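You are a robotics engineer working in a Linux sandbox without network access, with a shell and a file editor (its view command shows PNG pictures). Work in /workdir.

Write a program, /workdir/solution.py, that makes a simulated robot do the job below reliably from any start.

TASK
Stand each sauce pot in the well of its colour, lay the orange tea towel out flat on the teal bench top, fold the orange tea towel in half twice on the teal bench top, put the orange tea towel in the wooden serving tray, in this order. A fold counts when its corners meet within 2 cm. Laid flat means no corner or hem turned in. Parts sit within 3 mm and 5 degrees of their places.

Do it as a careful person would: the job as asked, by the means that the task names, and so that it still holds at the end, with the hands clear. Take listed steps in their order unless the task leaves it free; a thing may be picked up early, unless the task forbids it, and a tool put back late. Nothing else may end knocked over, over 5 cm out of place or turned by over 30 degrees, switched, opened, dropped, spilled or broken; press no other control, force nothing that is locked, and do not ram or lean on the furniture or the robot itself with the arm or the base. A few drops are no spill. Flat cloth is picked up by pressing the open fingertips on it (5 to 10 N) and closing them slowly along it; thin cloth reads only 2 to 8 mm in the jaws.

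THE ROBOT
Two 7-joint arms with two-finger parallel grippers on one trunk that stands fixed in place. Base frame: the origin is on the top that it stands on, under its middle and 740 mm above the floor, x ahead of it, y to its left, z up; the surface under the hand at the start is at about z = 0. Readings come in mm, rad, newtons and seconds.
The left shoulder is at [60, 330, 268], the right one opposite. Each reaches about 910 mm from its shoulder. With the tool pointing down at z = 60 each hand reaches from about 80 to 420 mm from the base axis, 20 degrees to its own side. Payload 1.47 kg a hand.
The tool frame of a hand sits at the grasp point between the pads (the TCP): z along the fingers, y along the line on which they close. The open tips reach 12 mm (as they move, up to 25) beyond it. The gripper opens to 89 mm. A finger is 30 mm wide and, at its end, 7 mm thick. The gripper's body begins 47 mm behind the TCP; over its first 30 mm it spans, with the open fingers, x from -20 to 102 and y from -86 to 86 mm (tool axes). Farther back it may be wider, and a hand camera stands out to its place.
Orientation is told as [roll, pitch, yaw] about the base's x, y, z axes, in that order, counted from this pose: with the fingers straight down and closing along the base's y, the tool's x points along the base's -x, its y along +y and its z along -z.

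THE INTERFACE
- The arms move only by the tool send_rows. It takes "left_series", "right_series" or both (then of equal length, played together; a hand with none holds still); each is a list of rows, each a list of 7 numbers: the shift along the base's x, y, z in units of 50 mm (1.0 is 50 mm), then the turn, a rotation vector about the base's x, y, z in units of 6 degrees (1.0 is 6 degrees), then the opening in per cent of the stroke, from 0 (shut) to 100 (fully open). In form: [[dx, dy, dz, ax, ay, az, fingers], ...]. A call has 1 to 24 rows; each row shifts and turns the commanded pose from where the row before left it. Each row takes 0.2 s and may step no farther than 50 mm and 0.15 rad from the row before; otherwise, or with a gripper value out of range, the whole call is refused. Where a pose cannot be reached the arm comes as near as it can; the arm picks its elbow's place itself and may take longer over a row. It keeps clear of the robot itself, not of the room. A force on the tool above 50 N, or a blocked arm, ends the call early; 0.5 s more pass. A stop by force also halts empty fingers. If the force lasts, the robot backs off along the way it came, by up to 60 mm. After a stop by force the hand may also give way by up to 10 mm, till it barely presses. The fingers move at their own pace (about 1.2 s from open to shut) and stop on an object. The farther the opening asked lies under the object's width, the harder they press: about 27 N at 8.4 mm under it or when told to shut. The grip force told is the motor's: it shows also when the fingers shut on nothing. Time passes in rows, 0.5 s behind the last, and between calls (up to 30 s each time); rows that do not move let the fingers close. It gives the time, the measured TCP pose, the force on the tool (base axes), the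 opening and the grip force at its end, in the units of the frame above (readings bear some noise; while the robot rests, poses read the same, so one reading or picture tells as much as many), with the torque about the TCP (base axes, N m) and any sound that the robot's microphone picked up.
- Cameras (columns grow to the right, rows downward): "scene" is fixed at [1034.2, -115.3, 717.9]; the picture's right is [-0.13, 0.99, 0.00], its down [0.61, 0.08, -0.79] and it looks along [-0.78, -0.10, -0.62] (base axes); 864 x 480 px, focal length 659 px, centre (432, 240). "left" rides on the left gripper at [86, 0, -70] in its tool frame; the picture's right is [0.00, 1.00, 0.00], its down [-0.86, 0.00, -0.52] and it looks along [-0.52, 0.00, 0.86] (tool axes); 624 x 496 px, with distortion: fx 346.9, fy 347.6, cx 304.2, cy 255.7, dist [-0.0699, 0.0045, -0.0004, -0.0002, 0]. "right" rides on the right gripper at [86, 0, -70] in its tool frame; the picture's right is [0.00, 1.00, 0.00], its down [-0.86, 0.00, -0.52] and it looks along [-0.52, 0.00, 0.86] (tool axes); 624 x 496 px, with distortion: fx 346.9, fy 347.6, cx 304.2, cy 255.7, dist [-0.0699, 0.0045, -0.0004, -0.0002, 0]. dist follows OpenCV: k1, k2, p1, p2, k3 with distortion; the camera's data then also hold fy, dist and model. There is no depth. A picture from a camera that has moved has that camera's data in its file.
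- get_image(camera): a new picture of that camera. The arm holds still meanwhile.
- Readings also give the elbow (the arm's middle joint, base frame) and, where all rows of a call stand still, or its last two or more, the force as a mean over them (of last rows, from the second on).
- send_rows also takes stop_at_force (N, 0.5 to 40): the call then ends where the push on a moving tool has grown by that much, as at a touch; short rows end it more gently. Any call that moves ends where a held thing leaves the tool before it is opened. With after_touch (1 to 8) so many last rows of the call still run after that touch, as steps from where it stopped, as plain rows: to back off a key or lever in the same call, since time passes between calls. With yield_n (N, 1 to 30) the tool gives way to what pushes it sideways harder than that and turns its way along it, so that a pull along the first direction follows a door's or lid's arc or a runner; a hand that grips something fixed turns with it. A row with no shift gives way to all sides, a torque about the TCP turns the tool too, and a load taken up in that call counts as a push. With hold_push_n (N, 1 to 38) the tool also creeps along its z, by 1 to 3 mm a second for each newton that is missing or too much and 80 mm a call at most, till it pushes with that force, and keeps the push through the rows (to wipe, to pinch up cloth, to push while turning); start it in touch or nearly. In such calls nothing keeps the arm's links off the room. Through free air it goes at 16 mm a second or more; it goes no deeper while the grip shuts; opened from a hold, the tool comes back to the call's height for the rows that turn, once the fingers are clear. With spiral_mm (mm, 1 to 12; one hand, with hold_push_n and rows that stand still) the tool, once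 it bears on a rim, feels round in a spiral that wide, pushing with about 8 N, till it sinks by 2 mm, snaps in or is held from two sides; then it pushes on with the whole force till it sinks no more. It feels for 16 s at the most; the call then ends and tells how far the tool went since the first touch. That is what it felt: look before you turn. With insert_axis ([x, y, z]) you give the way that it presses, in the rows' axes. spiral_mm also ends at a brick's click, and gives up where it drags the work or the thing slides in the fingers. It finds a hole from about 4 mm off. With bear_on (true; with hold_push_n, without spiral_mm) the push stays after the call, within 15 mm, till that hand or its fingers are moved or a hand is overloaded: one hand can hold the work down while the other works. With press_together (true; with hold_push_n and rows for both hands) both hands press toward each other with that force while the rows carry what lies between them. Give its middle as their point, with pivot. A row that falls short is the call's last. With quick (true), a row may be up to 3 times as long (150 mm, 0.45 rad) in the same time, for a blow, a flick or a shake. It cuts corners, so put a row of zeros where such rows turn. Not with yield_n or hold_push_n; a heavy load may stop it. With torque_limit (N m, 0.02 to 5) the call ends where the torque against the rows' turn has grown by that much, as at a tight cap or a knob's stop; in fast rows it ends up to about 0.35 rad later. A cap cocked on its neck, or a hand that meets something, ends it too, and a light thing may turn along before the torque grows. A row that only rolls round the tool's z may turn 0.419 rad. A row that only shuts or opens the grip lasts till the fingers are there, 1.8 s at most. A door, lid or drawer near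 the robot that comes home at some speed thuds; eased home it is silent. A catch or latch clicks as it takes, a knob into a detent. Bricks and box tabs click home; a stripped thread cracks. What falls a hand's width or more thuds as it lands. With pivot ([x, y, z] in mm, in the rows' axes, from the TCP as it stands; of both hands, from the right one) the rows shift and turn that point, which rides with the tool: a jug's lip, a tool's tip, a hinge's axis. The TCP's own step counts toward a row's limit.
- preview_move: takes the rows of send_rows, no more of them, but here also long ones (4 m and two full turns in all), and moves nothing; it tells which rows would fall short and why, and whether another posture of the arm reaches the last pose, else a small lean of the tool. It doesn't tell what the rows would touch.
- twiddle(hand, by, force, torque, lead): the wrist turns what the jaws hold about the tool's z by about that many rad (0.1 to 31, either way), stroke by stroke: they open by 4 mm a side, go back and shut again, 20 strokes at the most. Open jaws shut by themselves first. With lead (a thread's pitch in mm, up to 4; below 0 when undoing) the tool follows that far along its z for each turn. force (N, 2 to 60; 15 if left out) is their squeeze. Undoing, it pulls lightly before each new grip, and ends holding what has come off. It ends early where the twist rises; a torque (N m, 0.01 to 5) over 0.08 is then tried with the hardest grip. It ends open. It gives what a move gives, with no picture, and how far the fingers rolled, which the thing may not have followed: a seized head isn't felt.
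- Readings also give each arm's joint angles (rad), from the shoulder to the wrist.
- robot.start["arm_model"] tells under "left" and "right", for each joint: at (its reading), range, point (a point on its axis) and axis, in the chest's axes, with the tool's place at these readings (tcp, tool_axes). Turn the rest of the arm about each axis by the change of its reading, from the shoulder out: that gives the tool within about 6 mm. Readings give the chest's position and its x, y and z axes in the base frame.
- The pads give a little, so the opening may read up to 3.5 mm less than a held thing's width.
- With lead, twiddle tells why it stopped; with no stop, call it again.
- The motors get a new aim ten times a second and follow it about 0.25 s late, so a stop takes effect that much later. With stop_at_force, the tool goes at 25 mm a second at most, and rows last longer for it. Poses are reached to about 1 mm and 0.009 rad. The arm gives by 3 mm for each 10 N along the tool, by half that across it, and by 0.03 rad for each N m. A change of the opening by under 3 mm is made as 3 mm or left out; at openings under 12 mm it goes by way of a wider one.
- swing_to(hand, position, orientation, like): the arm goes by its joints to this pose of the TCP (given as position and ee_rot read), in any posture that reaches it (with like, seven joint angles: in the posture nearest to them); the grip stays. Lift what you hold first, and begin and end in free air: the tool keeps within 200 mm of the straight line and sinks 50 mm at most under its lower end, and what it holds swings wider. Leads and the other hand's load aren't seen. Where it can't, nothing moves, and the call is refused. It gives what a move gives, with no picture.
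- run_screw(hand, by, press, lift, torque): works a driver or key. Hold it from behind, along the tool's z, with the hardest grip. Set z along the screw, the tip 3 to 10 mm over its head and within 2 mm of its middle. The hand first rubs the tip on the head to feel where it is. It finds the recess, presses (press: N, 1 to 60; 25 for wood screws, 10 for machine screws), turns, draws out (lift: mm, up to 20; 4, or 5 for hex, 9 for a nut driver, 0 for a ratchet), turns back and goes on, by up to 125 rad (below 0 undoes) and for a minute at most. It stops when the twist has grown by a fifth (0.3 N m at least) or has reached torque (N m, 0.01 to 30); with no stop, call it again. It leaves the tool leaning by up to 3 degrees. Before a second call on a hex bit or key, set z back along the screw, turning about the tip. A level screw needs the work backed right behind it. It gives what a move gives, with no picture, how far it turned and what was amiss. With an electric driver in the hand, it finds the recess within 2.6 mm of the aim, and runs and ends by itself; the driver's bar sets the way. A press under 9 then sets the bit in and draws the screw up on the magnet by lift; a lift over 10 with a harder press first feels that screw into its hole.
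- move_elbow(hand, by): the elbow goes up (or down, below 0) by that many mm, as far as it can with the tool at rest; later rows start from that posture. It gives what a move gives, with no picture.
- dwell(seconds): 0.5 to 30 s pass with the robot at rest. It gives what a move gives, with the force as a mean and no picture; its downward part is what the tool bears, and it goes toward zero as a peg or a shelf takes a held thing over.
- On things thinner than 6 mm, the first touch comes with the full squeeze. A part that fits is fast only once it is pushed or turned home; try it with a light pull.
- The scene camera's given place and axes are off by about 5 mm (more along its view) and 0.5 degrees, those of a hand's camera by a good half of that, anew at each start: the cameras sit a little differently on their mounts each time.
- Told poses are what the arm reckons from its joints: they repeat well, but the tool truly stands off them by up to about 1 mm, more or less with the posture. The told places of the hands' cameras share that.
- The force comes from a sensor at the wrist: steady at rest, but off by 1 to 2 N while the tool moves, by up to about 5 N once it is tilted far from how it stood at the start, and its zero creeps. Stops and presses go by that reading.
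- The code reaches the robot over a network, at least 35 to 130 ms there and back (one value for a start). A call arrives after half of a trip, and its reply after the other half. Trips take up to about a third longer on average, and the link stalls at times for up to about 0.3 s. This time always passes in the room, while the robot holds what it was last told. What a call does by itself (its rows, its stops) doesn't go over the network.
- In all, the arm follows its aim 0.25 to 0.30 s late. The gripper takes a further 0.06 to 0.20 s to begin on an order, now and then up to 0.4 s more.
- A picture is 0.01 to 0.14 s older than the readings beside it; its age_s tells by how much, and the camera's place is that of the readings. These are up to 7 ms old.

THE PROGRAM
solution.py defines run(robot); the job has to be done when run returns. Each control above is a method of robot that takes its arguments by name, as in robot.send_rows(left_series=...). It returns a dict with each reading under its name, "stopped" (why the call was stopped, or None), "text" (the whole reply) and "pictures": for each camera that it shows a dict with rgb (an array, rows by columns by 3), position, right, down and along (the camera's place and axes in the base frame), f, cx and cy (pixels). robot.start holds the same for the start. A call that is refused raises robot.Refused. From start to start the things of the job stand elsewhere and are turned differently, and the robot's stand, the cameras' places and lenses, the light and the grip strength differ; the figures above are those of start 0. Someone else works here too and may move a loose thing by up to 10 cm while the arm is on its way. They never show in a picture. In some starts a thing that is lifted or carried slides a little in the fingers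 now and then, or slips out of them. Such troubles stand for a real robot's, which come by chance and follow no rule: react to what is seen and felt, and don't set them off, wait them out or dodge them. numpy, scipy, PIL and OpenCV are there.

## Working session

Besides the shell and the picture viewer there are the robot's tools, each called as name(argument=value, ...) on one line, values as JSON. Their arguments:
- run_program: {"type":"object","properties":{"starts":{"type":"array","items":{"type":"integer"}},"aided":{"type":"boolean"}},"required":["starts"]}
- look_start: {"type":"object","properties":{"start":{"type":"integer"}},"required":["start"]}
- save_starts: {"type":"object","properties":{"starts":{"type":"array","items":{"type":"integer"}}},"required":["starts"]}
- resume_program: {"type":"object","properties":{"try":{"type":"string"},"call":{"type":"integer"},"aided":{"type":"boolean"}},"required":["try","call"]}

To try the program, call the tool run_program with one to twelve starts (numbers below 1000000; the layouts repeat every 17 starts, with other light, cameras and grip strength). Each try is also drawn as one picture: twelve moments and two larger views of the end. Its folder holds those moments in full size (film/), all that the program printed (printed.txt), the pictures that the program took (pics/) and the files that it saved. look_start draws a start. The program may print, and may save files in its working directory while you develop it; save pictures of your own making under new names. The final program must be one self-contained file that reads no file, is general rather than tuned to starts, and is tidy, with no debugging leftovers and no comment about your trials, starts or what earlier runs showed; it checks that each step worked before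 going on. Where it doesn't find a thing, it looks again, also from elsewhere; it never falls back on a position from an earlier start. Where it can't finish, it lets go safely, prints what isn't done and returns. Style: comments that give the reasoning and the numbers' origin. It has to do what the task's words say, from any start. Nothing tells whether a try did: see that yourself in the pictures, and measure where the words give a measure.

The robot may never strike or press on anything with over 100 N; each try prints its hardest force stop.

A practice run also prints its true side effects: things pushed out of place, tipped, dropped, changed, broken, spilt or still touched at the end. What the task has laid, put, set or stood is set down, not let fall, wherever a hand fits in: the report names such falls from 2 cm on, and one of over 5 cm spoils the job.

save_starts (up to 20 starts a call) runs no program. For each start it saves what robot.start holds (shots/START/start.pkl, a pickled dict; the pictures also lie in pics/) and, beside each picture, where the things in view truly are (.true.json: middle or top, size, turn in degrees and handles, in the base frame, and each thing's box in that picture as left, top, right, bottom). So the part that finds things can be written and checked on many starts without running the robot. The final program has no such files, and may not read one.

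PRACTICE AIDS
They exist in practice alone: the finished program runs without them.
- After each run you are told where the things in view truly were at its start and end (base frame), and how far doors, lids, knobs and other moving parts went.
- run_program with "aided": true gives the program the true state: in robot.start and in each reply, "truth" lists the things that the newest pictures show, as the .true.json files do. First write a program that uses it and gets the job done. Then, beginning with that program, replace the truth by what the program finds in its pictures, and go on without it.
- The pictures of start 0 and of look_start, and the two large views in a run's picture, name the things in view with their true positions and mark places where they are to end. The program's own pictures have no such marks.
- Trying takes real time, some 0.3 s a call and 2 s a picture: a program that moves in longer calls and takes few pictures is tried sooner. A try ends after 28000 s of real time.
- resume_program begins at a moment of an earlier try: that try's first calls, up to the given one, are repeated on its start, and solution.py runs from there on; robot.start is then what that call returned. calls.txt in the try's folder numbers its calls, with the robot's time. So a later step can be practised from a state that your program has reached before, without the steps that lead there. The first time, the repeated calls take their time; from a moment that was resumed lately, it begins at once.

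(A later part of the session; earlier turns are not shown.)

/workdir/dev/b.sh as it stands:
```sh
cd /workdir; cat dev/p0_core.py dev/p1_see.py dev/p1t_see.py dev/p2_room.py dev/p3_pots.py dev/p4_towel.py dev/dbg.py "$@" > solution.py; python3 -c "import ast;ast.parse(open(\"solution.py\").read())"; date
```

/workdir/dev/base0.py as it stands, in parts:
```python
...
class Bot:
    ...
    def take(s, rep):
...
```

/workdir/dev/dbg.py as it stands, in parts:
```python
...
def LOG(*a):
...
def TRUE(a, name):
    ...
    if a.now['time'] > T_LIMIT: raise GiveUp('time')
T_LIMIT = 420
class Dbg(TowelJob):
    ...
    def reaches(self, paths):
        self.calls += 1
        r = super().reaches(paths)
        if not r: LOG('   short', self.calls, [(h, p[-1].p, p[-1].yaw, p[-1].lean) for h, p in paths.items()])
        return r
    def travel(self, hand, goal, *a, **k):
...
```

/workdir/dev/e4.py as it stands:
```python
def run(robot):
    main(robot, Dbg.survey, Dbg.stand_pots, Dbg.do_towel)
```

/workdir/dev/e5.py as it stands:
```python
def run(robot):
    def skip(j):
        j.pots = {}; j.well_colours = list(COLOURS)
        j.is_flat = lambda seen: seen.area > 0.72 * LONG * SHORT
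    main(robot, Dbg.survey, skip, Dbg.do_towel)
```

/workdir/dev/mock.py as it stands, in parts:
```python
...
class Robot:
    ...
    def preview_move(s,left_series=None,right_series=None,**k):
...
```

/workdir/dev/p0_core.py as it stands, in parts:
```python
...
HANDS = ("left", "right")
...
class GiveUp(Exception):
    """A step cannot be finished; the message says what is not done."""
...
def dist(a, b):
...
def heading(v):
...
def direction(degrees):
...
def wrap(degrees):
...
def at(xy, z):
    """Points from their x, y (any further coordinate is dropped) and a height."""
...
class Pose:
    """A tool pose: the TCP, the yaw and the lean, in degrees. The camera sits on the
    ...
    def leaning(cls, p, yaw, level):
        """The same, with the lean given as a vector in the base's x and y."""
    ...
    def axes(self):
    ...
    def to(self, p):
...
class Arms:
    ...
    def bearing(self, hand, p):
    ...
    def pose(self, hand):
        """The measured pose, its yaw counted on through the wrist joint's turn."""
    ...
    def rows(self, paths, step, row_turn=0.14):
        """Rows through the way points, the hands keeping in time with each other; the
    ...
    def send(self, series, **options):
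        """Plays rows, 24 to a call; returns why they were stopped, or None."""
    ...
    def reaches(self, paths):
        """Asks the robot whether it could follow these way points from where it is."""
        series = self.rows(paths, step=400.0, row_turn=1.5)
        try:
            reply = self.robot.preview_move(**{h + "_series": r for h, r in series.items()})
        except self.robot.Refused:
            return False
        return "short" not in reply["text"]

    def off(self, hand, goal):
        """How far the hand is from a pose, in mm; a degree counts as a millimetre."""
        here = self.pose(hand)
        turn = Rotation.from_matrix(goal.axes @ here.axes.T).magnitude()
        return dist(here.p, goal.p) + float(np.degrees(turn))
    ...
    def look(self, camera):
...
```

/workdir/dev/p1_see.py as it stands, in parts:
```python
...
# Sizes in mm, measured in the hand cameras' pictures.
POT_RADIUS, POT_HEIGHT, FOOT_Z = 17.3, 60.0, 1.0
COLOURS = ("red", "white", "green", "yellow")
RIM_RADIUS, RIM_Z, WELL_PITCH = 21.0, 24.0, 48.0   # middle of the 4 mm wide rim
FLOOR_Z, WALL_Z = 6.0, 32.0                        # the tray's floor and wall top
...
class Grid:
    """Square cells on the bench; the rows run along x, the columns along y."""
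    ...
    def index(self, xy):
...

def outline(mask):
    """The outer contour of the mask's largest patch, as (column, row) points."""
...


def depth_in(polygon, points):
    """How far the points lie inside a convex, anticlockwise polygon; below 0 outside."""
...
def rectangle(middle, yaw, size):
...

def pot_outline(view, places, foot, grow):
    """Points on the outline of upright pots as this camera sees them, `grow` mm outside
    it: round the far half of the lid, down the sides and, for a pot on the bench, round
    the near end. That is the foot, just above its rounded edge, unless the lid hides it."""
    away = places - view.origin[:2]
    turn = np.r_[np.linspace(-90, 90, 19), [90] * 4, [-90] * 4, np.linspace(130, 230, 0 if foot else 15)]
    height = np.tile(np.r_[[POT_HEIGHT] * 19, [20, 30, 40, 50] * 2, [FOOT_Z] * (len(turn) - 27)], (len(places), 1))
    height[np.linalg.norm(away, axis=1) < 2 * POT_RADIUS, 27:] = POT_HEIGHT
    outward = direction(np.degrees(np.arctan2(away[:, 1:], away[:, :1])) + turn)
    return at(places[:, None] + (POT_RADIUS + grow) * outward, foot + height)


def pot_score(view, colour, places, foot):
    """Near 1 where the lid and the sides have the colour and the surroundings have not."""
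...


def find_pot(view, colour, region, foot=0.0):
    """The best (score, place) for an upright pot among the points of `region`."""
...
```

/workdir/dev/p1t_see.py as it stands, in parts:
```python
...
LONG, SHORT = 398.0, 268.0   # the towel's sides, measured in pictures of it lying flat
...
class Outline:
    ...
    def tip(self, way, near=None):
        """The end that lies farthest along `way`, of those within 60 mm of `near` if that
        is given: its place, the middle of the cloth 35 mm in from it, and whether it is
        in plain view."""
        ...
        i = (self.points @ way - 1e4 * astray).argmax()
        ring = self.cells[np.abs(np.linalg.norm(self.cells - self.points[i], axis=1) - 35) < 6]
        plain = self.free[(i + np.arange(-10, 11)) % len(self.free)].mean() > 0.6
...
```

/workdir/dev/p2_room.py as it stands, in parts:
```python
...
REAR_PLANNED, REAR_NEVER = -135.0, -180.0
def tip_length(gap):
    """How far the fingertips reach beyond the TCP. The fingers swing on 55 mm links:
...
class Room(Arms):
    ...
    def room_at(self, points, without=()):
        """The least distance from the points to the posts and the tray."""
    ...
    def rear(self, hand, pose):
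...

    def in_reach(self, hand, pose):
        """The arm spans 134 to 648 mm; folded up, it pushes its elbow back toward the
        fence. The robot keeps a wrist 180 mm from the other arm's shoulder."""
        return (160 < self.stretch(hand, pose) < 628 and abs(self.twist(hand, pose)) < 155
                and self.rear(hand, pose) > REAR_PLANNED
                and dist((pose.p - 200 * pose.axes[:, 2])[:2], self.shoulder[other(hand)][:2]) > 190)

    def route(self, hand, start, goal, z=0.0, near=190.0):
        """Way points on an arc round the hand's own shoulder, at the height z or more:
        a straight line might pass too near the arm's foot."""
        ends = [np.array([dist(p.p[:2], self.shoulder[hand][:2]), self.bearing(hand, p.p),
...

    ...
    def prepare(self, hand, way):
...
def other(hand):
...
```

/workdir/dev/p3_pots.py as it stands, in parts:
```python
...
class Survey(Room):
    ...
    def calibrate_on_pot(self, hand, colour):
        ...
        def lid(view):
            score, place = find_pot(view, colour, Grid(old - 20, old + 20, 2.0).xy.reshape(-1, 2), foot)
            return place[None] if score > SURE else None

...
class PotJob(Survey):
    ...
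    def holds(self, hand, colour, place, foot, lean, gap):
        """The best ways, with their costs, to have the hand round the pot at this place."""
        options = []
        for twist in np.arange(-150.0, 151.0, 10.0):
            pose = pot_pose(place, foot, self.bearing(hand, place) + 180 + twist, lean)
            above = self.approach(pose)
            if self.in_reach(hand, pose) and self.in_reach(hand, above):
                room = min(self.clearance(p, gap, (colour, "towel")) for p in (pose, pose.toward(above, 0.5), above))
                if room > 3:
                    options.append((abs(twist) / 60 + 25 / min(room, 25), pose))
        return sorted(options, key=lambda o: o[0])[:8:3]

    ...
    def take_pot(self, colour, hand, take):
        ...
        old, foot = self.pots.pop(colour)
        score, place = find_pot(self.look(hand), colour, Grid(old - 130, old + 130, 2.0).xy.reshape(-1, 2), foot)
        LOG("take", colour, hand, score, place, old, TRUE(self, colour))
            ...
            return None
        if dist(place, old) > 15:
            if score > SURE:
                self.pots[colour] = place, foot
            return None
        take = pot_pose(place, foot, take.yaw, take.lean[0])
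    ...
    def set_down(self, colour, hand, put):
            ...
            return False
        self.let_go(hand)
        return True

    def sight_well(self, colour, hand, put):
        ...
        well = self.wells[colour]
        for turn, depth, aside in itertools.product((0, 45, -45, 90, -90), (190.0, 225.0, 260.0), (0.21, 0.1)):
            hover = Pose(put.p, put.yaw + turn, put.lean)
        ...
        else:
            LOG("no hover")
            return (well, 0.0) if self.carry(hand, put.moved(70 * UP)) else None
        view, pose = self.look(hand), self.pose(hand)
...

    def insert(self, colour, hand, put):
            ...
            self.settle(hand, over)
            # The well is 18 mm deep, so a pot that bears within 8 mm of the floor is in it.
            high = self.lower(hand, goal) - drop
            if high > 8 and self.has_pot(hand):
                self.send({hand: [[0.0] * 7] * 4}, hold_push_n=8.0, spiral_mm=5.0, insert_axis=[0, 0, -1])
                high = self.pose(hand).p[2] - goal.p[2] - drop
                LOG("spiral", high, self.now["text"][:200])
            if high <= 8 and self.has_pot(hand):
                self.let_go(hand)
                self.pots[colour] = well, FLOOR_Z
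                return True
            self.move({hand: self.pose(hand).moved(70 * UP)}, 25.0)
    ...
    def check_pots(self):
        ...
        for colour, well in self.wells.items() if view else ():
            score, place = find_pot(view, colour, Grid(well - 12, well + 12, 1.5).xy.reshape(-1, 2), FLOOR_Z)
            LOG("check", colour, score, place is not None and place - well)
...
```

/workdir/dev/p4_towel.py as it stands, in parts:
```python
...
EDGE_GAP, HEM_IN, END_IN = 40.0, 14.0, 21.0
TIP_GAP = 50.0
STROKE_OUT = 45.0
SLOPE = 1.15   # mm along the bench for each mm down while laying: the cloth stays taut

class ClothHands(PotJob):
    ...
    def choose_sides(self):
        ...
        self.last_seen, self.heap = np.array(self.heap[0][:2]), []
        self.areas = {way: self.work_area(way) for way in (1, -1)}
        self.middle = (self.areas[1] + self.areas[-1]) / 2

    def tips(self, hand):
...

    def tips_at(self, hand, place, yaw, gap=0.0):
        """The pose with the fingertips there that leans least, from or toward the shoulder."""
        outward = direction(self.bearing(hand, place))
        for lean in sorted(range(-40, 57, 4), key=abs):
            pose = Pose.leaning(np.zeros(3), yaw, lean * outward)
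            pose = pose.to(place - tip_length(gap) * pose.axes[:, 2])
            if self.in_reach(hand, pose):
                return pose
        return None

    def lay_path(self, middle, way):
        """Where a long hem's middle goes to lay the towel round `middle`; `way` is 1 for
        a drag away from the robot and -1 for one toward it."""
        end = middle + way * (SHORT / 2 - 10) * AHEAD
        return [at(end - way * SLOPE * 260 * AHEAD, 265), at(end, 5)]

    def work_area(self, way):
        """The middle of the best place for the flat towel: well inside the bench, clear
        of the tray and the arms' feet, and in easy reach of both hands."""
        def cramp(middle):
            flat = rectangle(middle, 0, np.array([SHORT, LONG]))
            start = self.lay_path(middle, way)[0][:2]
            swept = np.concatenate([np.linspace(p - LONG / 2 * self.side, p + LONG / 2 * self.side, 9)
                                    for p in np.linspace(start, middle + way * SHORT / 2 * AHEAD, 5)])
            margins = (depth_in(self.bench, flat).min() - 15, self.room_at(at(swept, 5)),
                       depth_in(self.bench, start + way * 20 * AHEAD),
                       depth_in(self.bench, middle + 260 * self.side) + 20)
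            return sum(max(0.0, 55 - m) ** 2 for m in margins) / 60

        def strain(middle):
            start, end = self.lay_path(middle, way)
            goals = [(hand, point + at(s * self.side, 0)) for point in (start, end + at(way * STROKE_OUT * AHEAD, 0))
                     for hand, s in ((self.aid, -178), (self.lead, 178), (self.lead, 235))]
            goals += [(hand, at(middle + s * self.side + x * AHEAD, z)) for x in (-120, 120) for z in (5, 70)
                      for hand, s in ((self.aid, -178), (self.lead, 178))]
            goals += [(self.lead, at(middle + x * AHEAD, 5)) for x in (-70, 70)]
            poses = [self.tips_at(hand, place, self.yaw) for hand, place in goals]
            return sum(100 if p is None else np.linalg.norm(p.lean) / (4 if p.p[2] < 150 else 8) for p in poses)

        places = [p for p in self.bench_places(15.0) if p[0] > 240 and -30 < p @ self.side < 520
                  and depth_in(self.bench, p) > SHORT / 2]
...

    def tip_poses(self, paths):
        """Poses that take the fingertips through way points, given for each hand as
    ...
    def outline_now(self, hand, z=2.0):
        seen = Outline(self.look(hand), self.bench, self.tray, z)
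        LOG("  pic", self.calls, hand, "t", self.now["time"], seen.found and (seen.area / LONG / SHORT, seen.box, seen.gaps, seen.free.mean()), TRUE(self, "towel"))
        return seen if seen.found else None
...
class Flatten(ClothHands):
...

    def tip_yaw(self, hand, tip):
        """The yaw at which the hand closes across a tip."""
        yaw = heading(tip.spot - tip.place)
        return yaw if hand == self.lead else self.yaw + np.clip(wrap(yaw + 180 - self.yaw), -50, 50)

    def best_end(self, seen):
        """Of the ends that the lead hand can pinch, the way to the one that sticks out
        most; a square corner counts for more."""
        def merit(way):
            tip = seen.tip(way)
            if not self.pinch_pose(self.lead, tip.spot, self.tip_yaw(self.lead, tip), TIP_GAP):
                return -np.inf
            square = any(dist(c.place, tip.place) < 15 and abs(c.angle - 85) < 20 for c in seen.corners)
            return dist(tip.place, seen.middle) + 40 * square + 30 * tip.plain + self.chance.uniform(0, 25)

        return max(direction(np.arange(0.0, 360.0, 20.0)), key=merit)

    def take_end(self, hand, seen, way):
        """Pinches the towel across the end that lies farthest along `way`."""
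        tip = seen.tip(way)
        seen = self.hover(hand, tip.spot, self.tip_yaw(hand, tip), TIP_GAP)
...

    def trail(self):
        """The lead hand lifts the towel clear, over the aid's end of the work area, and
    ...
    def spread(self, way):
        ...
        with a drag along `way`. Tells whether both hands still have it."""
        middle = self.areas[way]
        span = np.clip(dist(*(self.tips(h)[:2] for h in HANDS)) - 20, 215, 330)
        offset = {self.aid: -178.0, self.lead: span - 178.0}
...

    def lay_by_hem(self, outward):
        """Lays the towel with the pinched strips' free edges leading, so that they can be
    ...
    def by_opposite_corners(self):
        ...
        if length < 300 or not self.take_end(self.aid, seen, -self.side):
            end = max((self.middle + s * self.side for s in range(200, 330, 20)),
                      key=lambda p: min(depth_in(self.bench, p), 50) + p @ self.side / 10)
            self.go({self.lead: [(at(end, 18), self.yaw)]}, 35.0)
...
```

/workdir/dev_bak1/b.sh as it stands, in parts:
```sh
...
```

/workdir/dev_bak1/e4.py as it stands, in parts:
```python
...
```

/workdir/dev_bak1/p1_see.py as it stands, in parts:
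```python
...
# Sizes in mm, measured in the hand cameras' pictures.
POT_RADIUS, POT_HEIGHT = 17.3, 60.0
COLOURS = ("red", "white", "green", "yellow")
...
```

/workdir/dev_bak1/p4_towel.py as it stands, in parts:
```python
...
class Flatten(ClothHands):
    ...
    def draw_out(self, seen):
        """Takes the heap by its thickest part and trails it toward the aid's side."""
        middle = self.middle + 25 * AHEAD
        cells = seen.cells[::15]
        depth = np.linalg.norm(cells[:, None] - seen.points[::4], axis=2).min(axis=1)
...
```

```bash
cd /workdir; python3 - <<'E'
s=open('dev/p1_see.py').read()
old=s[s.index('def pot_outline'):s.index('def pot_score')]
new='''def pot_outline(view, places, foot, grow):
    """Points on the outline of upright pots as this camera sees them, `grow` mm
    outside it: first 19 round the far half of the lid, then 8 down the sides."""
    away = places - view.origin[:2]
    turn = np.r_[np.linspace(-90, 90, 19), [90] * 4, [-90] * 4]
    height = np.r_[[POT_HEIGHT] * 19, [20, 30, 40, 50] * 2]
    outward = direction(np.degrees(np.arctan2(away[:, 1:], away[:, :1])) + turn)
    return at(places[:, None] + (POT_RADIUS + grow) * outward, foot + height)


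'''
s=s.replace(old,new).replace('POT_RADIUS, POT_HEIGHT, FOOT_Z = 17.3, 60.0, 1.0','POT_RADIUS, POT_HEIGHT = 17.3, 60.0')
open('dev/p1_see.py','w').write(s)

s=open('dev/p3_pots.py').read()
old=s[s.index("        score, place = find_pot(self.look(hand), colour, Grid(old - 130"):s.index("        if dist(place, old) > 15:")]
new='''        view = self.look(hand)
        # Before an arm's white foot, only the sides of the white pot stand out.
        for span, enough in ((130, SURE), (8, 0.25)):
            score, place = find_pot(view, colour, square(old, span), foot)
            LOG("take", colour, hand, score, place, old, TRUE(self, colour))
            if score > enough:
                break
        else:
            self.failed.add((colour, hand, take.lean[0]))
            return None
'''
s=s.replace(old,new)
s=s.replace('''            if score > SURE:
                self.pots[colour] = place, foot
            return None''','''            self.pots[colour] = place, foot
            return None''')
s=s.replace("Grid(old - 20, old + 20, 2.0).xy.reshape(-1, 2)","square(old, 20)").replace("Grid(well - 12, well + 12, 1.5).xy.reshape(-1, 2)","square(well, 12)")
old=s[s.index("            # The well is 18 mm deep"):s.index("                self.let_go(hand)\n                self.pots[colour] = well, FLOOR_Z")]
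new='''            # The well is 18 mm deep, so a pot that bears within 8 mm of the floor is in it.
            # One that has slid down in the fingers bears sooner: there the wall is felt for.
            seated = self.lower(hand, goal) <= 8
            if not seated and self.has_pot(hand):
                self.send({hand: [[0.0] * 7] * 4}, hold_push_n=8.0, spiral_mm=5.0, insert_axis=[0, 0, -1])
                high = self.pose(hand).p[2] - goal.p[2]
                seated = high <= 8 or high - drop <= 8 and "two sides" in self.now["text"]
                LOG("spiral", high, self.now["text"][:200])
            if seated and self.has_pot(hand):
'''
s=s.replace(old,new)
old=s[s.index("        for turn, depth, aside in itertools.product"):s.index("        else:\n            LOG(\"no hover\")")]
new='''        hovers = []
        for turn, depth, aside in itertools.product((0, 45, -45, 90, -90), (190.0, 225.0, 260.0), (0.21, 0.1)):
            hover = Pose(put.p, put.yaw + turn, put.lean)
            hover = hover.to(at(well, RIM_Z) - hover.axes @ (86 - aside * depth, 0, depth - 70))
            if hover.p[2] > 138 and self.in_reach(hand, hover):
                hovers.append(hover)
        for hover in hovers[:10:3]:
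            if self.carry(hand, hover):
                break
            if not self.has_pot(hand):
                return None
'''
s=s.replace(old,new)
s=s.replace('''                    options.append((abs(twist) / 60 + 25 / min(room, 25), pose))''','''                    options.append((abs(twist) / 60 + 25 / min(room, 25) + cramped, pose))''')
s=s.replace('''        options = []
        for twist in np.arange(-150.0, 151.0, 10.0):''','''        options = []
        # The robot lets a hand near the other arm's foot or behind the mast only in some postures.
        cramped = (max(0.0, 200 - dist(place, self.shoulder[other(hand)][:2]))
                   + max(0.0, 130 - place[0]) * (place[1] * self.shoulder[hand][1] < 0)) / 12
        for twist in np.arange(-150.0, 151.0, 10.0):''')
open('dev/p3_pots.py','w').write(s)

s=open('dev/p1_see.py').read()
s=s.replace('''def outline(mask):''','''def square(middle, span):
    """Places 2 mm apart, up to `span` either way from the middle."""
    return Grid(middle - span, middle + span, 2.0).xy.reshape(-1, 2)


def outline(mask):''')
open('dev/p1_see.py','w').write(s)
E
grep -h -A3 "^spiral" runs/01[456]_*/log.txt | cut -c1-260 | head -20; grep -h "^plan\|^relay" runs/016_start{0,2,15}/log.txt | cut -c1-90
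```

```text
spiral -1.76 time: 120.0
left_position: [128.0, 488.8, 62.4]
left_ee_rot: [0.002, -0.26, -1.988]
left_contact_force: [-0.5, 0.2, 1.1]
--
spiral -0.359 time: 136.7
left_position: [339.9, 223.9, 62.3]
left_ee_rot: [0.005, -0.267, 2.766]
left_contact_force: [0.0, 0.1, 0.4]
--
spiral -1.36 time: 112.7
left_position: [123.9, 440.1, 78.3]
left_ee_rot: [0.017, -0.526, -2.48]
left_contact_force: [2.6, -4.1, 9.4]
--
spiral 1.84 time: 150.9
left_position: [127.4, 486.2, 71.0]
left_ee_rot: [-0.004, -0.272, -1.463]
left_contact_force: [-0.2, 0.0, 0.6]
plan green right [242,-386,56] 163 15 [228,-88,62] 235 57.5
plan yellow left [12,-204,55] 44.5 -30 [185,-59,61] 118 87.4
plan yellow right [12,-203,55] 233 30 [191,-67,61] 134 92.3
plan yellow right [10,-204,55] 413 -30 [191,-67,61] 314 134
plan white right [131,-590,56] 105 0 [268,-117,62] 176 167
plan red right [143,-224,55] 271 30 [312,-147,61] 127 206
plan yellow left [275,-86,56] 117 0 [383,33,62] 137 61.3
plan green left [36.8,-78.1,56.0] 86.7 0 [412,70,62] 194 92.2
plan white left [178,-244,56] 181 15 [446,108,62] 210 115
plan white left [175,-239,55] 101 -30 [448,109,61] 29.8 120
plan white left [180,-245,55] 161 30 [448,109,61] 210 120
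relay red left [12,-224,53] 74.9 -42 [194,-140,53] 106 147
plan red left [196,-146,56] 106 0 [478,146,62] 196 172
plan red right [237,-383,55] 163 30 [182,410,61] 141 53.6
plan white left [271,-185,56] 112 15 [227,428,62] 210 80.4
plan white left [316,-113,55] 120 30 [229,429,61] 210 119
plan green left [67,-211,55] 230 30 [275,447,61] 218 153
plan green left [70,-213,53] 211 42 [276,448,59] 218 193
plan yellow left [320,-12,56] 127 0 [317,459,62] 207 226
```

```bash
cd /workdir; grep -h -B2 "^spiral" runs/01[0-6]_*/log.txt | grep STOP | cut -c1-200; grep -h "STOP" runs/016_*/log.txt | sed -E 's/^ +STOP [0-9]+ //; s/[0-9]+/N/g' | sort | uniq -c | sort -rn | head
```

```text
   STOP 81 stopped in row 4 (left hand): it sank and bears again, or is held from two sides; the commanded pose is now th
   STOP 92 stopped in row 4 (left hand): it sank and bears again, or is held from two sides; the commanded pose is now th
   STOP 87 stopped in row 4 (left hand): it sank and bears again, or is held from two sides; the commanded pose is now th
      3 stopped in row N (right hand): the arm was blocked (upper arm on something outside); the commanded pose is now
      3 stopped (right hand): the arm was blocked (upper arm on something outside); the commanded pose is now the meas
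      1 stopped in row N (right hand): the arm was blocked (hand on the robot's body); the commanded pose is now the m
      1 stopped in row N (left hand): the held thing left the tool; the commanded pose is now the measured one
      1 stopped in row N (left hand): it sank and bears again, or is held from two sides; the commanded pose is now th
```

```bash
cd /workdir; python3 - <<'E'
s=open('dev/p2_room.py').read()
old=s[s.index("    def in_reach"):s.index("    def route")]
new='''    def in_reach(self, hand, pose):
        """The arm spans 134 to 648 mm. Folded up, or with its wrist over its own foot, it
        pushes its elbow back toward the fence. The robot keeps a wrist 180 mm from the
        other arm's shoulder."""
        wrist = self.wrist(hand, pose)
        return (160 < np.linalg.norm(wrist) < 628 and wrist[:2] @ direction(self.bearing(hand, pose.p)) > 60
                and abs(self.twist(hand, pose)) < 155 and self.rear(hand, pose) > REAR_PLANNED
                and dist((pose.p - 200 * pose.axes[:, 2])[:2], self.shoulder[other(hand)][:2]) > 190)

'''
s=s.replace(old,new)
open('dev/p2_room.py','w').write(s)

s=open('dev/p4_towel.py').read()
s=s.replace("TIP_GAP = 50.0","TIP_GAP = 44.0").replace("SLOPE = 1.15","SLOPE = 1.1")
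old=s[s.index("    def tips_at"):s.index("    def tip_poses")]
new='''    def tips_at(self, hand, place, yaw, gap=0.0):
        """The pose with the fingertips there that leans least, from or toward the shoulder.
        The robot keeps a hand 190 mm from the other arm's shoulder."""
        if (dist(place[:2], self.shoulder[other(hand)][:2]) < (200 if place[2] > 130 else 188)
                or dist(place[:2], self.shoulder[hand][:2]) < 135):
            return None
        outward = direction(self.bearing(hand, place))
        for lean in sorted(range(-44, 57, 4), key=abs):
            pose = Pose.leaning(np.zeros(3), yaw, lean * outward)
            pose = pose.to(place - tip_length(gap) * pose.axes[:, 2])
            if self.in_reach(hand, pose):
                return pose
        return None

    @staticmethod
    def lay_path(middle, way, short=0.0):
        """Where a long hem's middle goes to lay the towel round `middle`; `way` is 1 for
        a drag away from the robot and -1 for one toward it. If the drag is cut `short`,
        the last of the cloth is lowered in a fold, and only the trailing hem lies well."""
        end = middle + way * (SHORT / 2 - 10) * AHEAD
        start, end = end - way * SLOPE * 260 * AHEAD, end - way * short * AHEAD
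        return [at(start, 265), at(end, 5 + short / SLOPE), at(end, 5)][:3 if short else 2]

    def work_area(self, way):
        """The middle of the best place for the flat towel: inside the bench, clear of
        the tray and the arms' feet, and in easy reach of both hands."""
        def cramp(middle):
            flat = rectangle(middle, 0, np.array([SHORT, LONG]))
            start = self.lay_path(middle, way)[0][:2]
            swept = np.concatenate([np.linspace(p - LONG / 2 * self.side, p + LONG / 2 * self.side, 9)
                                    for p in np.linspace(start, middle + way * SHORT / 2 * AHEAD, 5)])
            margins = (depth_in(self.bench, flat).min() + 20, self.room_at(at(swept, 5)),
                       depth_in(self.bench, start) + 25, depth_in(self.bench, middle + 260 * self.side) + 20)
            return sum(max(0.0, 55 - m) ** 2 for m in margins) / 40

        def strain(middle):
            start, end = self.lay_path(middle, way)
            goals = [(hand, point + at(s * self.side, 0)) for point in (start, end, end + at(way * STROKE_OUT * AHEAD, 0))
                     for hand, s in ((self.aid, -178), (self.lead, 170), (self.lead, 235))]
            goals += [(hand, at(middle + s * self.side + x * AHEAD, z)) for x in (-120, 120) for z in (5, 70)
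                      for hand, s in ((self.aid, -178), (self.lead, 178))]
            goals += [(self.lead, at(middle + x * AHEAD, 5)) for x in (-70, 70)]
            poses = [self.tips_at(hand, place, self.yaw) for hand, place in goals]
            return sum(60 if p is None else np.linalg.norm(p.lean) / (4 if p.p[2] < 150 else 8) for p in poses)

        places = [p for p in self.bench_places(15.0) if p[0] > 280 and -30 < p @ self.side < 520
                  and depth_in(self.bench, p) > SHORT / 2]
        costs = np.array([cramp(p) for p in places])
        best, least = None, np.inf
        for k in np.argsort(costs):
            if costs[k] >= least:
                break
            total = costs[k] + strain(places[k])
            best, least = (places[k], total) if total < least else (best, least)
        if best is None:
            raise GiveUp("no room was found to spread the towel")
        LOG("area", way, best, least, cramp(best))
        return best

'''
s=s.replace(old,new)
old=s[s.index("        start, end = self.lay_path(middle, way)\n        for late"):s.index("    def lay_by_hem")]
new='''        for late, short in sorted(itertools.product(range(0, 101, 20), repeat=2), key=sum):
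            path = self.lay_path(middle + way * late * AHEAD, way, short)
            poses = depth_in(self.bench, path[-1]) > 20 and self.tip_poses(both(path))
            if poses:
                LOG("  lay", late, short, [self.prepare(hand, poses[hand]) for hand in HANDS])
                if self.reaches(self.tip_poses(both(path))):
                    return self.haul(both(path[:1]), 35.0) and self.haul(both(path[1:]), 28.0)
        return False

'''
s=s.replace(old,new)
old=s[s.index("    def tip_yaw"):s.index("    def best_end")]
new='''    def tip_yaw(self, hand, tip):
        """The yaw at which the hand can pinch a tip, as nearly across it as may be; else None."""
        yaw = heading(tip.spot - tip.place)
        if hand == self.aid:
            yaw = self.yaw + np.clip(wrap(yaw + 180 - self.yaw), -50, 50)
        return next((yaw + turn for turn in (0, 25, -25, 50, -50, 75, -75)
                     if self.pinch_pose(hand, tip.spot, yaw + turn, TIP_GAP)), None)

'''
s=s.replace(old,new)
s=s.replace("if not self.pinch_pose(self.lead, tip.spot, self.tip_yaw(self.lead, tip), TIP_GAP):","if self.tip_yaw(self.lead, tip) is None:")
old=s[s.index("        tip = seen.tip(way)\n        seen = self.hover"):s.index("    def trail")]
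new='''        tip = seen.tip(way)
        yaw = self.tip_yaw(hand, tip)
        seen = None if yaw is None else self.hover(hand, tip.spot, yaw, TIP_GAP)
        if seen is None:
            return False
        LOG("  end", hand, tip, seen.tip(way, tip.place))
        tip = seen.tip(way, tip.place)
        yaw = self.tip_yaw(hand, tip)
        return yaw is not None and (tip.plain or hand == self.lead) and self.pinch(hand, tip.spot, yaw, TIP_GAP, thick=True)

'''
s=s.replace(old,new)
s=s.replace("for s in range(200, 330, 20)),\n                      key=lambda p: min(depth_in(self.bench, p), 50)","for s in range(140, 330, 20)),\n                      key=lambda p: min(depth_in(self.bench, p), 70)")
open('dev/p4_towel.py','w').write(s)

s=open('dev/p1t_see.py').read()
s=s.replace("cloth 35 mm in","cloth 28 mm in").replace("axis=1) - 35) < 6","axis=1) - 28) < 6")
open('dev/p1t_see.py','w').write(s)

s=open('dev/dbg.py').read()
s=s.replace("""        r = super().reaches(paths)
        if not r: LOG('   short', self.calls, [(h, p[-1].p, p[-1].yaw, p[-1].lean) for h, p in paths.items()])
        return r""","""        series = self.rows(paths, step=400.0, row_turn=1.5)
        try: text = self.robot.preview_move(**{h + "_series": r for h, r in series.items()})['text']
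        except self.robot.Refused as e: text = 'short REFUSED ' + str(e)
        r = 'short' not in text
        if not r: LOG('   short', self.calls, [(h, p[-1].p, p[-1].yaw, p[-1].lean) for h, p in paths.items()], text[:260].replace('\\n', ' '))
        return r
    pics = 0
    def look(self, camera):
        self.pics += 1
        return super().look(camera)""").replace("T_LIMIT = 420","T_LIMIT = 760")
open('dev/dbg.py','w').write(s)
s=open('dev/p4_towel.py').read()
s=s.replace('''LOG("  pic", self.calls, hand,''','''LOG("  pic", "#%d" % self.pics, hand,''')
open('dev/p4_towel.py','w').write(s)
E
export OMP_NUM_THREADS=1; sh dev/b.sh dev/e5.py
cat > /tmp/m.sh <<'E'
for k in "$@"; do python3 dev/mock.py $k | cut -c1-420; grep -hE "^area|^  lay" /tmp/mock$M/log.txt | head -6| tr '\n' ';'; echo; done
E
(M=a sh /tmp/m.sh 0 1 2 3 4 5 6 7 8 > /tmp/a.txt 2>&1 & M=b sh /tmp/m.sh 9 10 11 12 13 14 15 16 > /tmp/b.txt 2>&1; wait); cat /tmp/a.txt /tmp/b.txt
```

```text
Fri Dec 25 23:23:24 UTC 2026
0 t=176 141 swings 3 rear -138 0; done 176 13.7;  [188.7, 494.4, 294.3, 232.8]
area 1 [381,-384] 33.9 31.4;area -1 [351,-414] 63.9 1.87;  lay 0 0 (0.474 0.115);  lay 0 0 (0.464 0.075);
1 t=201 152 swings 4 rear -180 0; done 201 10.5;  [512.8, 337.8, 245.6, 198.2]
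area 1 [381,-244] 9.9 0.9;area -1 [351,-244] 18 0;  lay 0 0 (0.35 0.354);  lay 0 0 (0.417 0.947);
2 t=174 128 swings 5 rear -137 0; done 174 10.5;  [598.7, 442.3, 403.7, 161.4]
area 1 [366,-344] 1.5 0;area -1 [351,-344] 3 0;  lay 0 0 (0.591 0.195);  lay 0 0 (0.497 0.272);
3 t=380 309 swings 9 rear -154 0; done 380 23.6;  [884.0, 621.2, 474.2, 300.6]
area 1 [366,-354] 1.5 0;area -1 [351,-354] 3 0;  lay 0 0 (0.601 0.103);  lay 0 0 (0.78 0.114);  lay 0 0 (0.967 0.322);  lay 0 0 (0.89 0.155);
4 t=207 152 swings 4 rear -141 0; done 207 12.7;  [575.8, 720.6, 477.3, 818.4]
area 1 [381,-384] 9.53 7.03;area -1 [366,-369] 23.3 21.8;  lay 0 0 (0.904 0.0297);  lay 0 0 (0.761 0.182);
5 t=204 153 swings 4 rear -164 0;    FENCE right -116 -200 [178,-524,49] [177,-523,108]; done 204 13;  [508.2, 306.7, 513.3, 103.9]
area 1 [361,-292] 7.9 0.9;area -1 [331,-292] 13 0;  lay 0 0 (0.567 0.565);  lay 0 0 (0.527 0.378);
6 t=305 245 swings 8 rear -146 0; done 305 16.9;  [270.1, 143.5, 285.5, 587.7]
area 1 [366,-344] 1.5 0;area -1 [351,-344] 3 0;  lay 0 0 (0.941 0.184);  lay 0 0 (0.0359 0.225);  lay 0 0 (0.0553 0.156);  lay 0 0 (0.115 0.597);
7 t=187 144 swings 5 rear -171 0; done 187 10.4;  [190.8, 664.7, 233.1, 445.6]
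area 1 [361,-307] 18.2 13.2;area -1 [331,-307] 23.8 11.8;  lay 0 0 (0.393 0.202);  lay 0 0 (0.284 0.466);
8 t=263 202 swings 7 rear -147 0; done 263 15.5;  [1005.8, 706.2, 471.3, 681.2]
area 1 [366,-339] 1.5 0;area -1 [351,-354] 3 0;  lay 0 0 (0.974 0.0435);  lay 0 0 (0.161 0.173);  lay 0 0 (0.115 0.114);
9 t=305 241 swings 3 rear -158 0;    FENCE right -110 -186 [199,-493,49] [199,-494,108]; done 305 17.7;  [462.8, 324.0, 218.1, 269.1]
area 1 [381,-244] 9.9 0.9;area -1 [351,-244] 18 0;  lay 0 0 (0.396 0.357);  lay 0 0 (0.521 0.0275);  lay 0 0 (0.706 0.787);  lay 0 0 (0.945 0.306);
10 t=203 153 swings 5 rear -140 0; done 203 11.8;  [750.3, 519.4, 735.3, 741.9]
area 1 [366,-339] 1.5 0;area -1 [351,-354] 3 0;  lay 0 0 (0.991 0.0269);  lay 0 0 (0.86 0.154);
11 t=255 199 swings 4 rear -139 0; done 255 13.5;  [468.9, 486.2, 376.9, 311.4]
area 1 [381,-12] 8.9 0.9;area -1 [351,18] 16 0;  lay 0 0 (0.0417 0.28);  lay 0 0 (0.308 0.864);  lay 0 0 (0.252 0.998);
12 t=182 142 swings 4 rear -159 0;    FENCE right -119 -183 [162,-506,49] [162,-506,108]; done 182 12;  [576.2, 384.6, 355.8, 628.7]
area 1 [329,-244] 19.9 3.87;area -1 [314,-274] 41.9 19.9;  lay 0 0 (0.432 0.242);  lay 0 0 (0.901 0.385);
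13 t=230 178 swings 10 rear -165 0; done 230 17.5;  [601.4, 669.2, 399.3, 267.4]
area 1 [329,-326] 9.6 3.6;area -1 [314,-326] 12.7 2.66;  lay 0 0 (0.647 0.17);  lay 0 0 (0.778 0.427);  lay 0 0 (1.21 0.223);
14 t=218 168 swings 5 rear -137 0; done 218 13.4;  [714.4, 400.8, 426.9, 849.3]
area 1 [366,-354] 1.51 0.0114;area -1 [351,-354] 3 0;  lay 0 0 (0.951 0.0372);  lay 0 0 (1.12 0.138);
15 t=216 168 swings 5 rear -143 0; done 216 14.8;  [798.9, 613.8, 688.5, 468.6]
area 1 [366,-344] 1.5 0;area -1 [351,-344] 3 0;  lay 0 0 (0.975 0.0835);  lay 0 0 (0.775 0.31);
16 t=205 153 swings 4 rear -144 0; done 205 11.1;  [590.6, 371.9, 375.3, 204.9]
area 1 [366,-344] 1.5 0;area -1 [351,-344] 3 0;  lay 0 0 (0.986 0.102);  lay 0 0 (0.868 0.199);
```

```bash
cd /workdir; python3 - <<'E'
s=open('dev/p4_towel.py').read()
s=s.replace('''        self.areas = {way: self.work_area(way) for way in (1, -1)}
        self.middle = (self.areas[1] + self.areas[-1]) / 2
''','''        self.middle = self.work_area()
''')
s=s.replace("def work_area(self, way):","def work_area(self):")
old=s[s.index("        def cramp(middle):"):s.index("            goals += [(hand, at(middle + s * self.side + x * AHEAD, z))")]
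new='''        def cramp(middle):
            flat = rectangle(middle, 0, np.array([SHORT, LONG]))
            start = self.lay_path(middle, -1)[0][:2]
            swept = np.concatenate([np.linspace(p - LONG / 2 * self.side, p + LONG / 2 * self.side, 9)
                                    for p in np.linspace(start, middle - SHORT / 2 * AHEAD, 5)])
            margins = (depth_in(self.bench, flat).min() + 20, self.room_at(at(swept, 5)),
                       depth_in(self.bench, start) + 25, depth_in(self.bench, middle + 260 * self.side) + 20)
            return sum(max(0.0, 55 - m) ** 2 for m in margins) / 40

        def strain(middle):
            points = self.lay_path(middle, -1) + self.lay_path(middle + 30 * AHEAD, 1)
            goals = [(hand, point + at(s * self.side, 0)) for point in points + [points[1] - at(STROKE_OUT * AHEAD, 0)]
                     for hand, s in ((self.aid, -178), (self.lead, 170), (self.lead, 235))]
'''
s=s.replace(old,new).replace('LOG("area", way, best','LOG("area", 1, best')
s=s.replace("        middle = self.areas[way]\n","        middle = self.middle\n")
s=s.replace("for late, short in sorted(itertools.product(range(0, 101, 20), repeat=2), key=sum):","for late, short in sorted(itertools.product(range(15 * (way + 1), 111, 20), range(0, 101, 20)), key=sum):")
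open('dev/p4_towel.py','w').write(s)
E
export OMP_NUM_THREADS=1; sh dev/b.sh dev/e4.py
(M=a sh /tmp/m.sh 0 3 5 > /tmp/a.txt 2>&1 & M=b sh /tmp/m.sh 12 15 2 > /tmp/b.txt 2>&1; wait); cat /tmp/a.txt /tmp/b.txt
```

```text
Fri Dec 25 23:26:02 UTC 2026
GIVEUP the towel could not be laid flat
0 t=686 613 swings 13 rear -145 4; GIVEUP the towel could not be laid flat; done 686 49.5;  [0.6, 2.4, 0.9, 2.0]
area 1 [396,-414] 76.2 66.2;  lay 0 0 (0.0605 0.02);  lay 30 40 (0.0492 0.117);  lay 0 0 (0.105 0.0292);  lay 30 40 (0.0214 0.0521);  lay 30 40 (0.00817 0.0253);
GIVEUP the towel could not be laid flat
3 t=726 628 swings 13 rear -149 4; GIVEUP the towel could not be laid flat; done 726 52.3;  [1.0, 1.1, 1.0, 1.3]
area 1 [351,-354] 4 0;  lay 0 0 (0.471 0.0376);  lay 0 0 (0.6 0.0656);  lay 0 0 (1.17 0.202);  lay 30 0 (1.02 0.131);  lay 0 0 (0.00311 0.571);
GIVEUP time
5 t=772 659 swings 23 rear -170 4;    UNREACHABLE ((left ([162,-114,5])) (right ([162,-403,5])));    FENCE right -135 -212 [177,-540,49] [177,-540,108];    FENCE right -135 -193 [177,-540,54] [177,-540,79];    FENCE right -135 -181 [193,-535,48] [274,-510,143];    no travel 522 right [177,-540,29] [388,-322,369] 180 [0.0,0.0];    FENCE right -115 -189 [177,-548,49] [177,-548,108]; done 772 53.9;  [0.7, 0.8, 1.3, 1.6]
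area 1 [331,-292] 17 0;  lay 0 0 (0.443 0.638);  lay 30 0 (0.472 0.225);  lay 30 0 (0.729 0.275);  lay 0 0 (1.29 0.555);  lay 30 0 (0.0195 0.0946);
GIVEUP the towel could not be laid flat
12 t=734 616 swings 28 rear -162 4;    UNREACHABLE ((left ([145,-96,5])) (right ([145,-413,5]))); GIVEUP the towel could not be laid flat; done 734 44.1;  [0.5, 0.3, 1.1, 0.2]
area 1 [314,-274] 47.4 19.9;  lay 0 0 (0.356 0.934);  lay 30 0 (0.468 1.06);  lay 0 0 (0.902 0.101);  lay 30 0 (0.97 0.359);  lay 0 0 (0.0681 0.275);
GIVEUP time
15 t=767 658 swings 18 rear -156 4; no hover; GIVEUP time; done 767 52.5;  [0.6, 0.8, 0.9, 1.3]
area 1 [351,-344] 4.5 0;  lay 0 0 (0.878 0.0759);  lay 0 0 (0.0232 0.288);  lay 30 0 (0.0309 0.159);  lay 0 0 (0.0975 0.365);  lay 30 0 (0.048 0.586);
limit 84 right [ 178.  -11. -132.  138.   -6.    5.  -10.]
GIVEUP the towel could not be laid flat
2 t=711 624 swings 13 rear -157 5; GIVEUP the towel could not be laid flat; done 711 52.7;  [2.9, 1.3, 0.9, 1.2]
area 1 [351,-344] 4.5 0;  lay 0 0 (0.219 0.237);  lay 30 0 (0.159 0.911);  lay 30 0 (0.21 0.131);  lay 0 0 (0.492 0.195);  lay 0 0 (0.554 0.433);
```

```bash
cd /workdir; python3 - <<'E'
s=open('dev/p4_towel.py').read()
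old=s[s.index("        for lean in sorted(range(-44, 57, 4), key=abs):"):s.index("    @staticmethod\n    def lay_path")]
new='''        best, least = None, np.inf
        for lean in sorted(range(-44, 57, 4), key=abs):
            if abs(lean) >= least:
                break
            pose = Pose.leaning(np.zeros(3), yaw, lean * outward)
            pose = pose.to(place - tip_length(gap) * pose.axes[:, 2])
            # Two hands on one cloth cannot stop to swivel, so the elbow needs room to drift.
            cost = abs(lean) + max(0.0, REAR_PLANNED + 70 - self.rear(hand, pose)) / 2
            if cost < least and self.in_reach(hand, pose):
                best, least = pose, cost
        return best

'''
s=s.replace(old,new)
open('dev/p4_towel.py','w').write(s)
E
export OMP_NUM_THREADS=1; sh dev/b.sh dev/e5.py
(M=a sh /tmp/m.sh 0 1 5 7 > /tmp/a.txt 2>&1 & M=b sh /tmp/m.sh 9 12 13 4 > /tmp/b.txt 2>&1; wait); cat /tmp/a.txt /tmp/b.txt; sh dev/b.sh dev/e4.py
```

```text
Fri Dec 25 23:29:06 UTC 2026
0 t=227 183 swings 2 rear -113 0; done 227 18.1;  [188.7, 494.4, 294.3, 232.8]
area 1 [396,-414] 78.4 65.9;  lay 0 0 (0.588 0.0812);  lay 30 40 (0.465 0.172);  lay 30 40 (0.505 0.129);  lay 0 0 (0.826 0.0154);
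1 t=178 140 swings 2 rear -113 0; done 178 14.2;  [512.8, 337.8, 245.6, 198.2]
area 1 [351,-244] 31 0;  lay 0 0 (0.349 0.0287);  lay 30 0 (0.588 0.02);
5 t=274 212 swings 5 rear -143 0; done 274 23.1;  [508.2, 306.7, 513.3, 103.9]
area 1 [331,-307] 27 2.5;  lay 0 0 (0.665 0.496);  lay 0 0 (1.1 0.697);  lay 30 0 (1.14 0.031);
7 t=217 170 swings 2 rear -135 0; done 217 12.5;  [190.8, 664.7, 238.2, 445.6]
area 1 [331,-307] 36.3 11.8;  lay 0 0 (0.437 0.335);  lay 30 0 (0.382 0.174);  lay 0 0 (0.848 0.069);
9 t=199 150 swings 2 rear -118 0; done 199 16.2;  [462.8, 324.0, 218.1, 269.1]
area 1 [351,-244] 31 0;  lay 0 0 (0.402 0.403);  lay 30 0 (0.486 0.193);
12 t=181 141 swings 3 rear -144 0; done 181 10.7;  [576.2, 384.6, 355.8, 628.7]
area 1 [314,-274] 58.9 19.9;  lay 0 0 (0.435 0.1);  lay 30 0 (0.603 0.0692);
13 t=210 155 swings 6 rear -168 0; done 210 13.6;  [601.4, 669.2, 399.3, 267.4]
area 1 [314,-326] 27.2 2.66;  lay 0 0 (0.725 0.322);  lay 30 0 (0.647 0.0887);
4 t=205 151 swings 2 rear -116 0; done 205 13.1;  [575.8, 720.6, 477.3, 818.4]
area 1 [366,-369] 30.3 21.8;  lay 0 0 (0.939 0.0658);  lay 30 0 (0.79 0.134);
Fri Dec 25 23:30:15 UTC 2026
```

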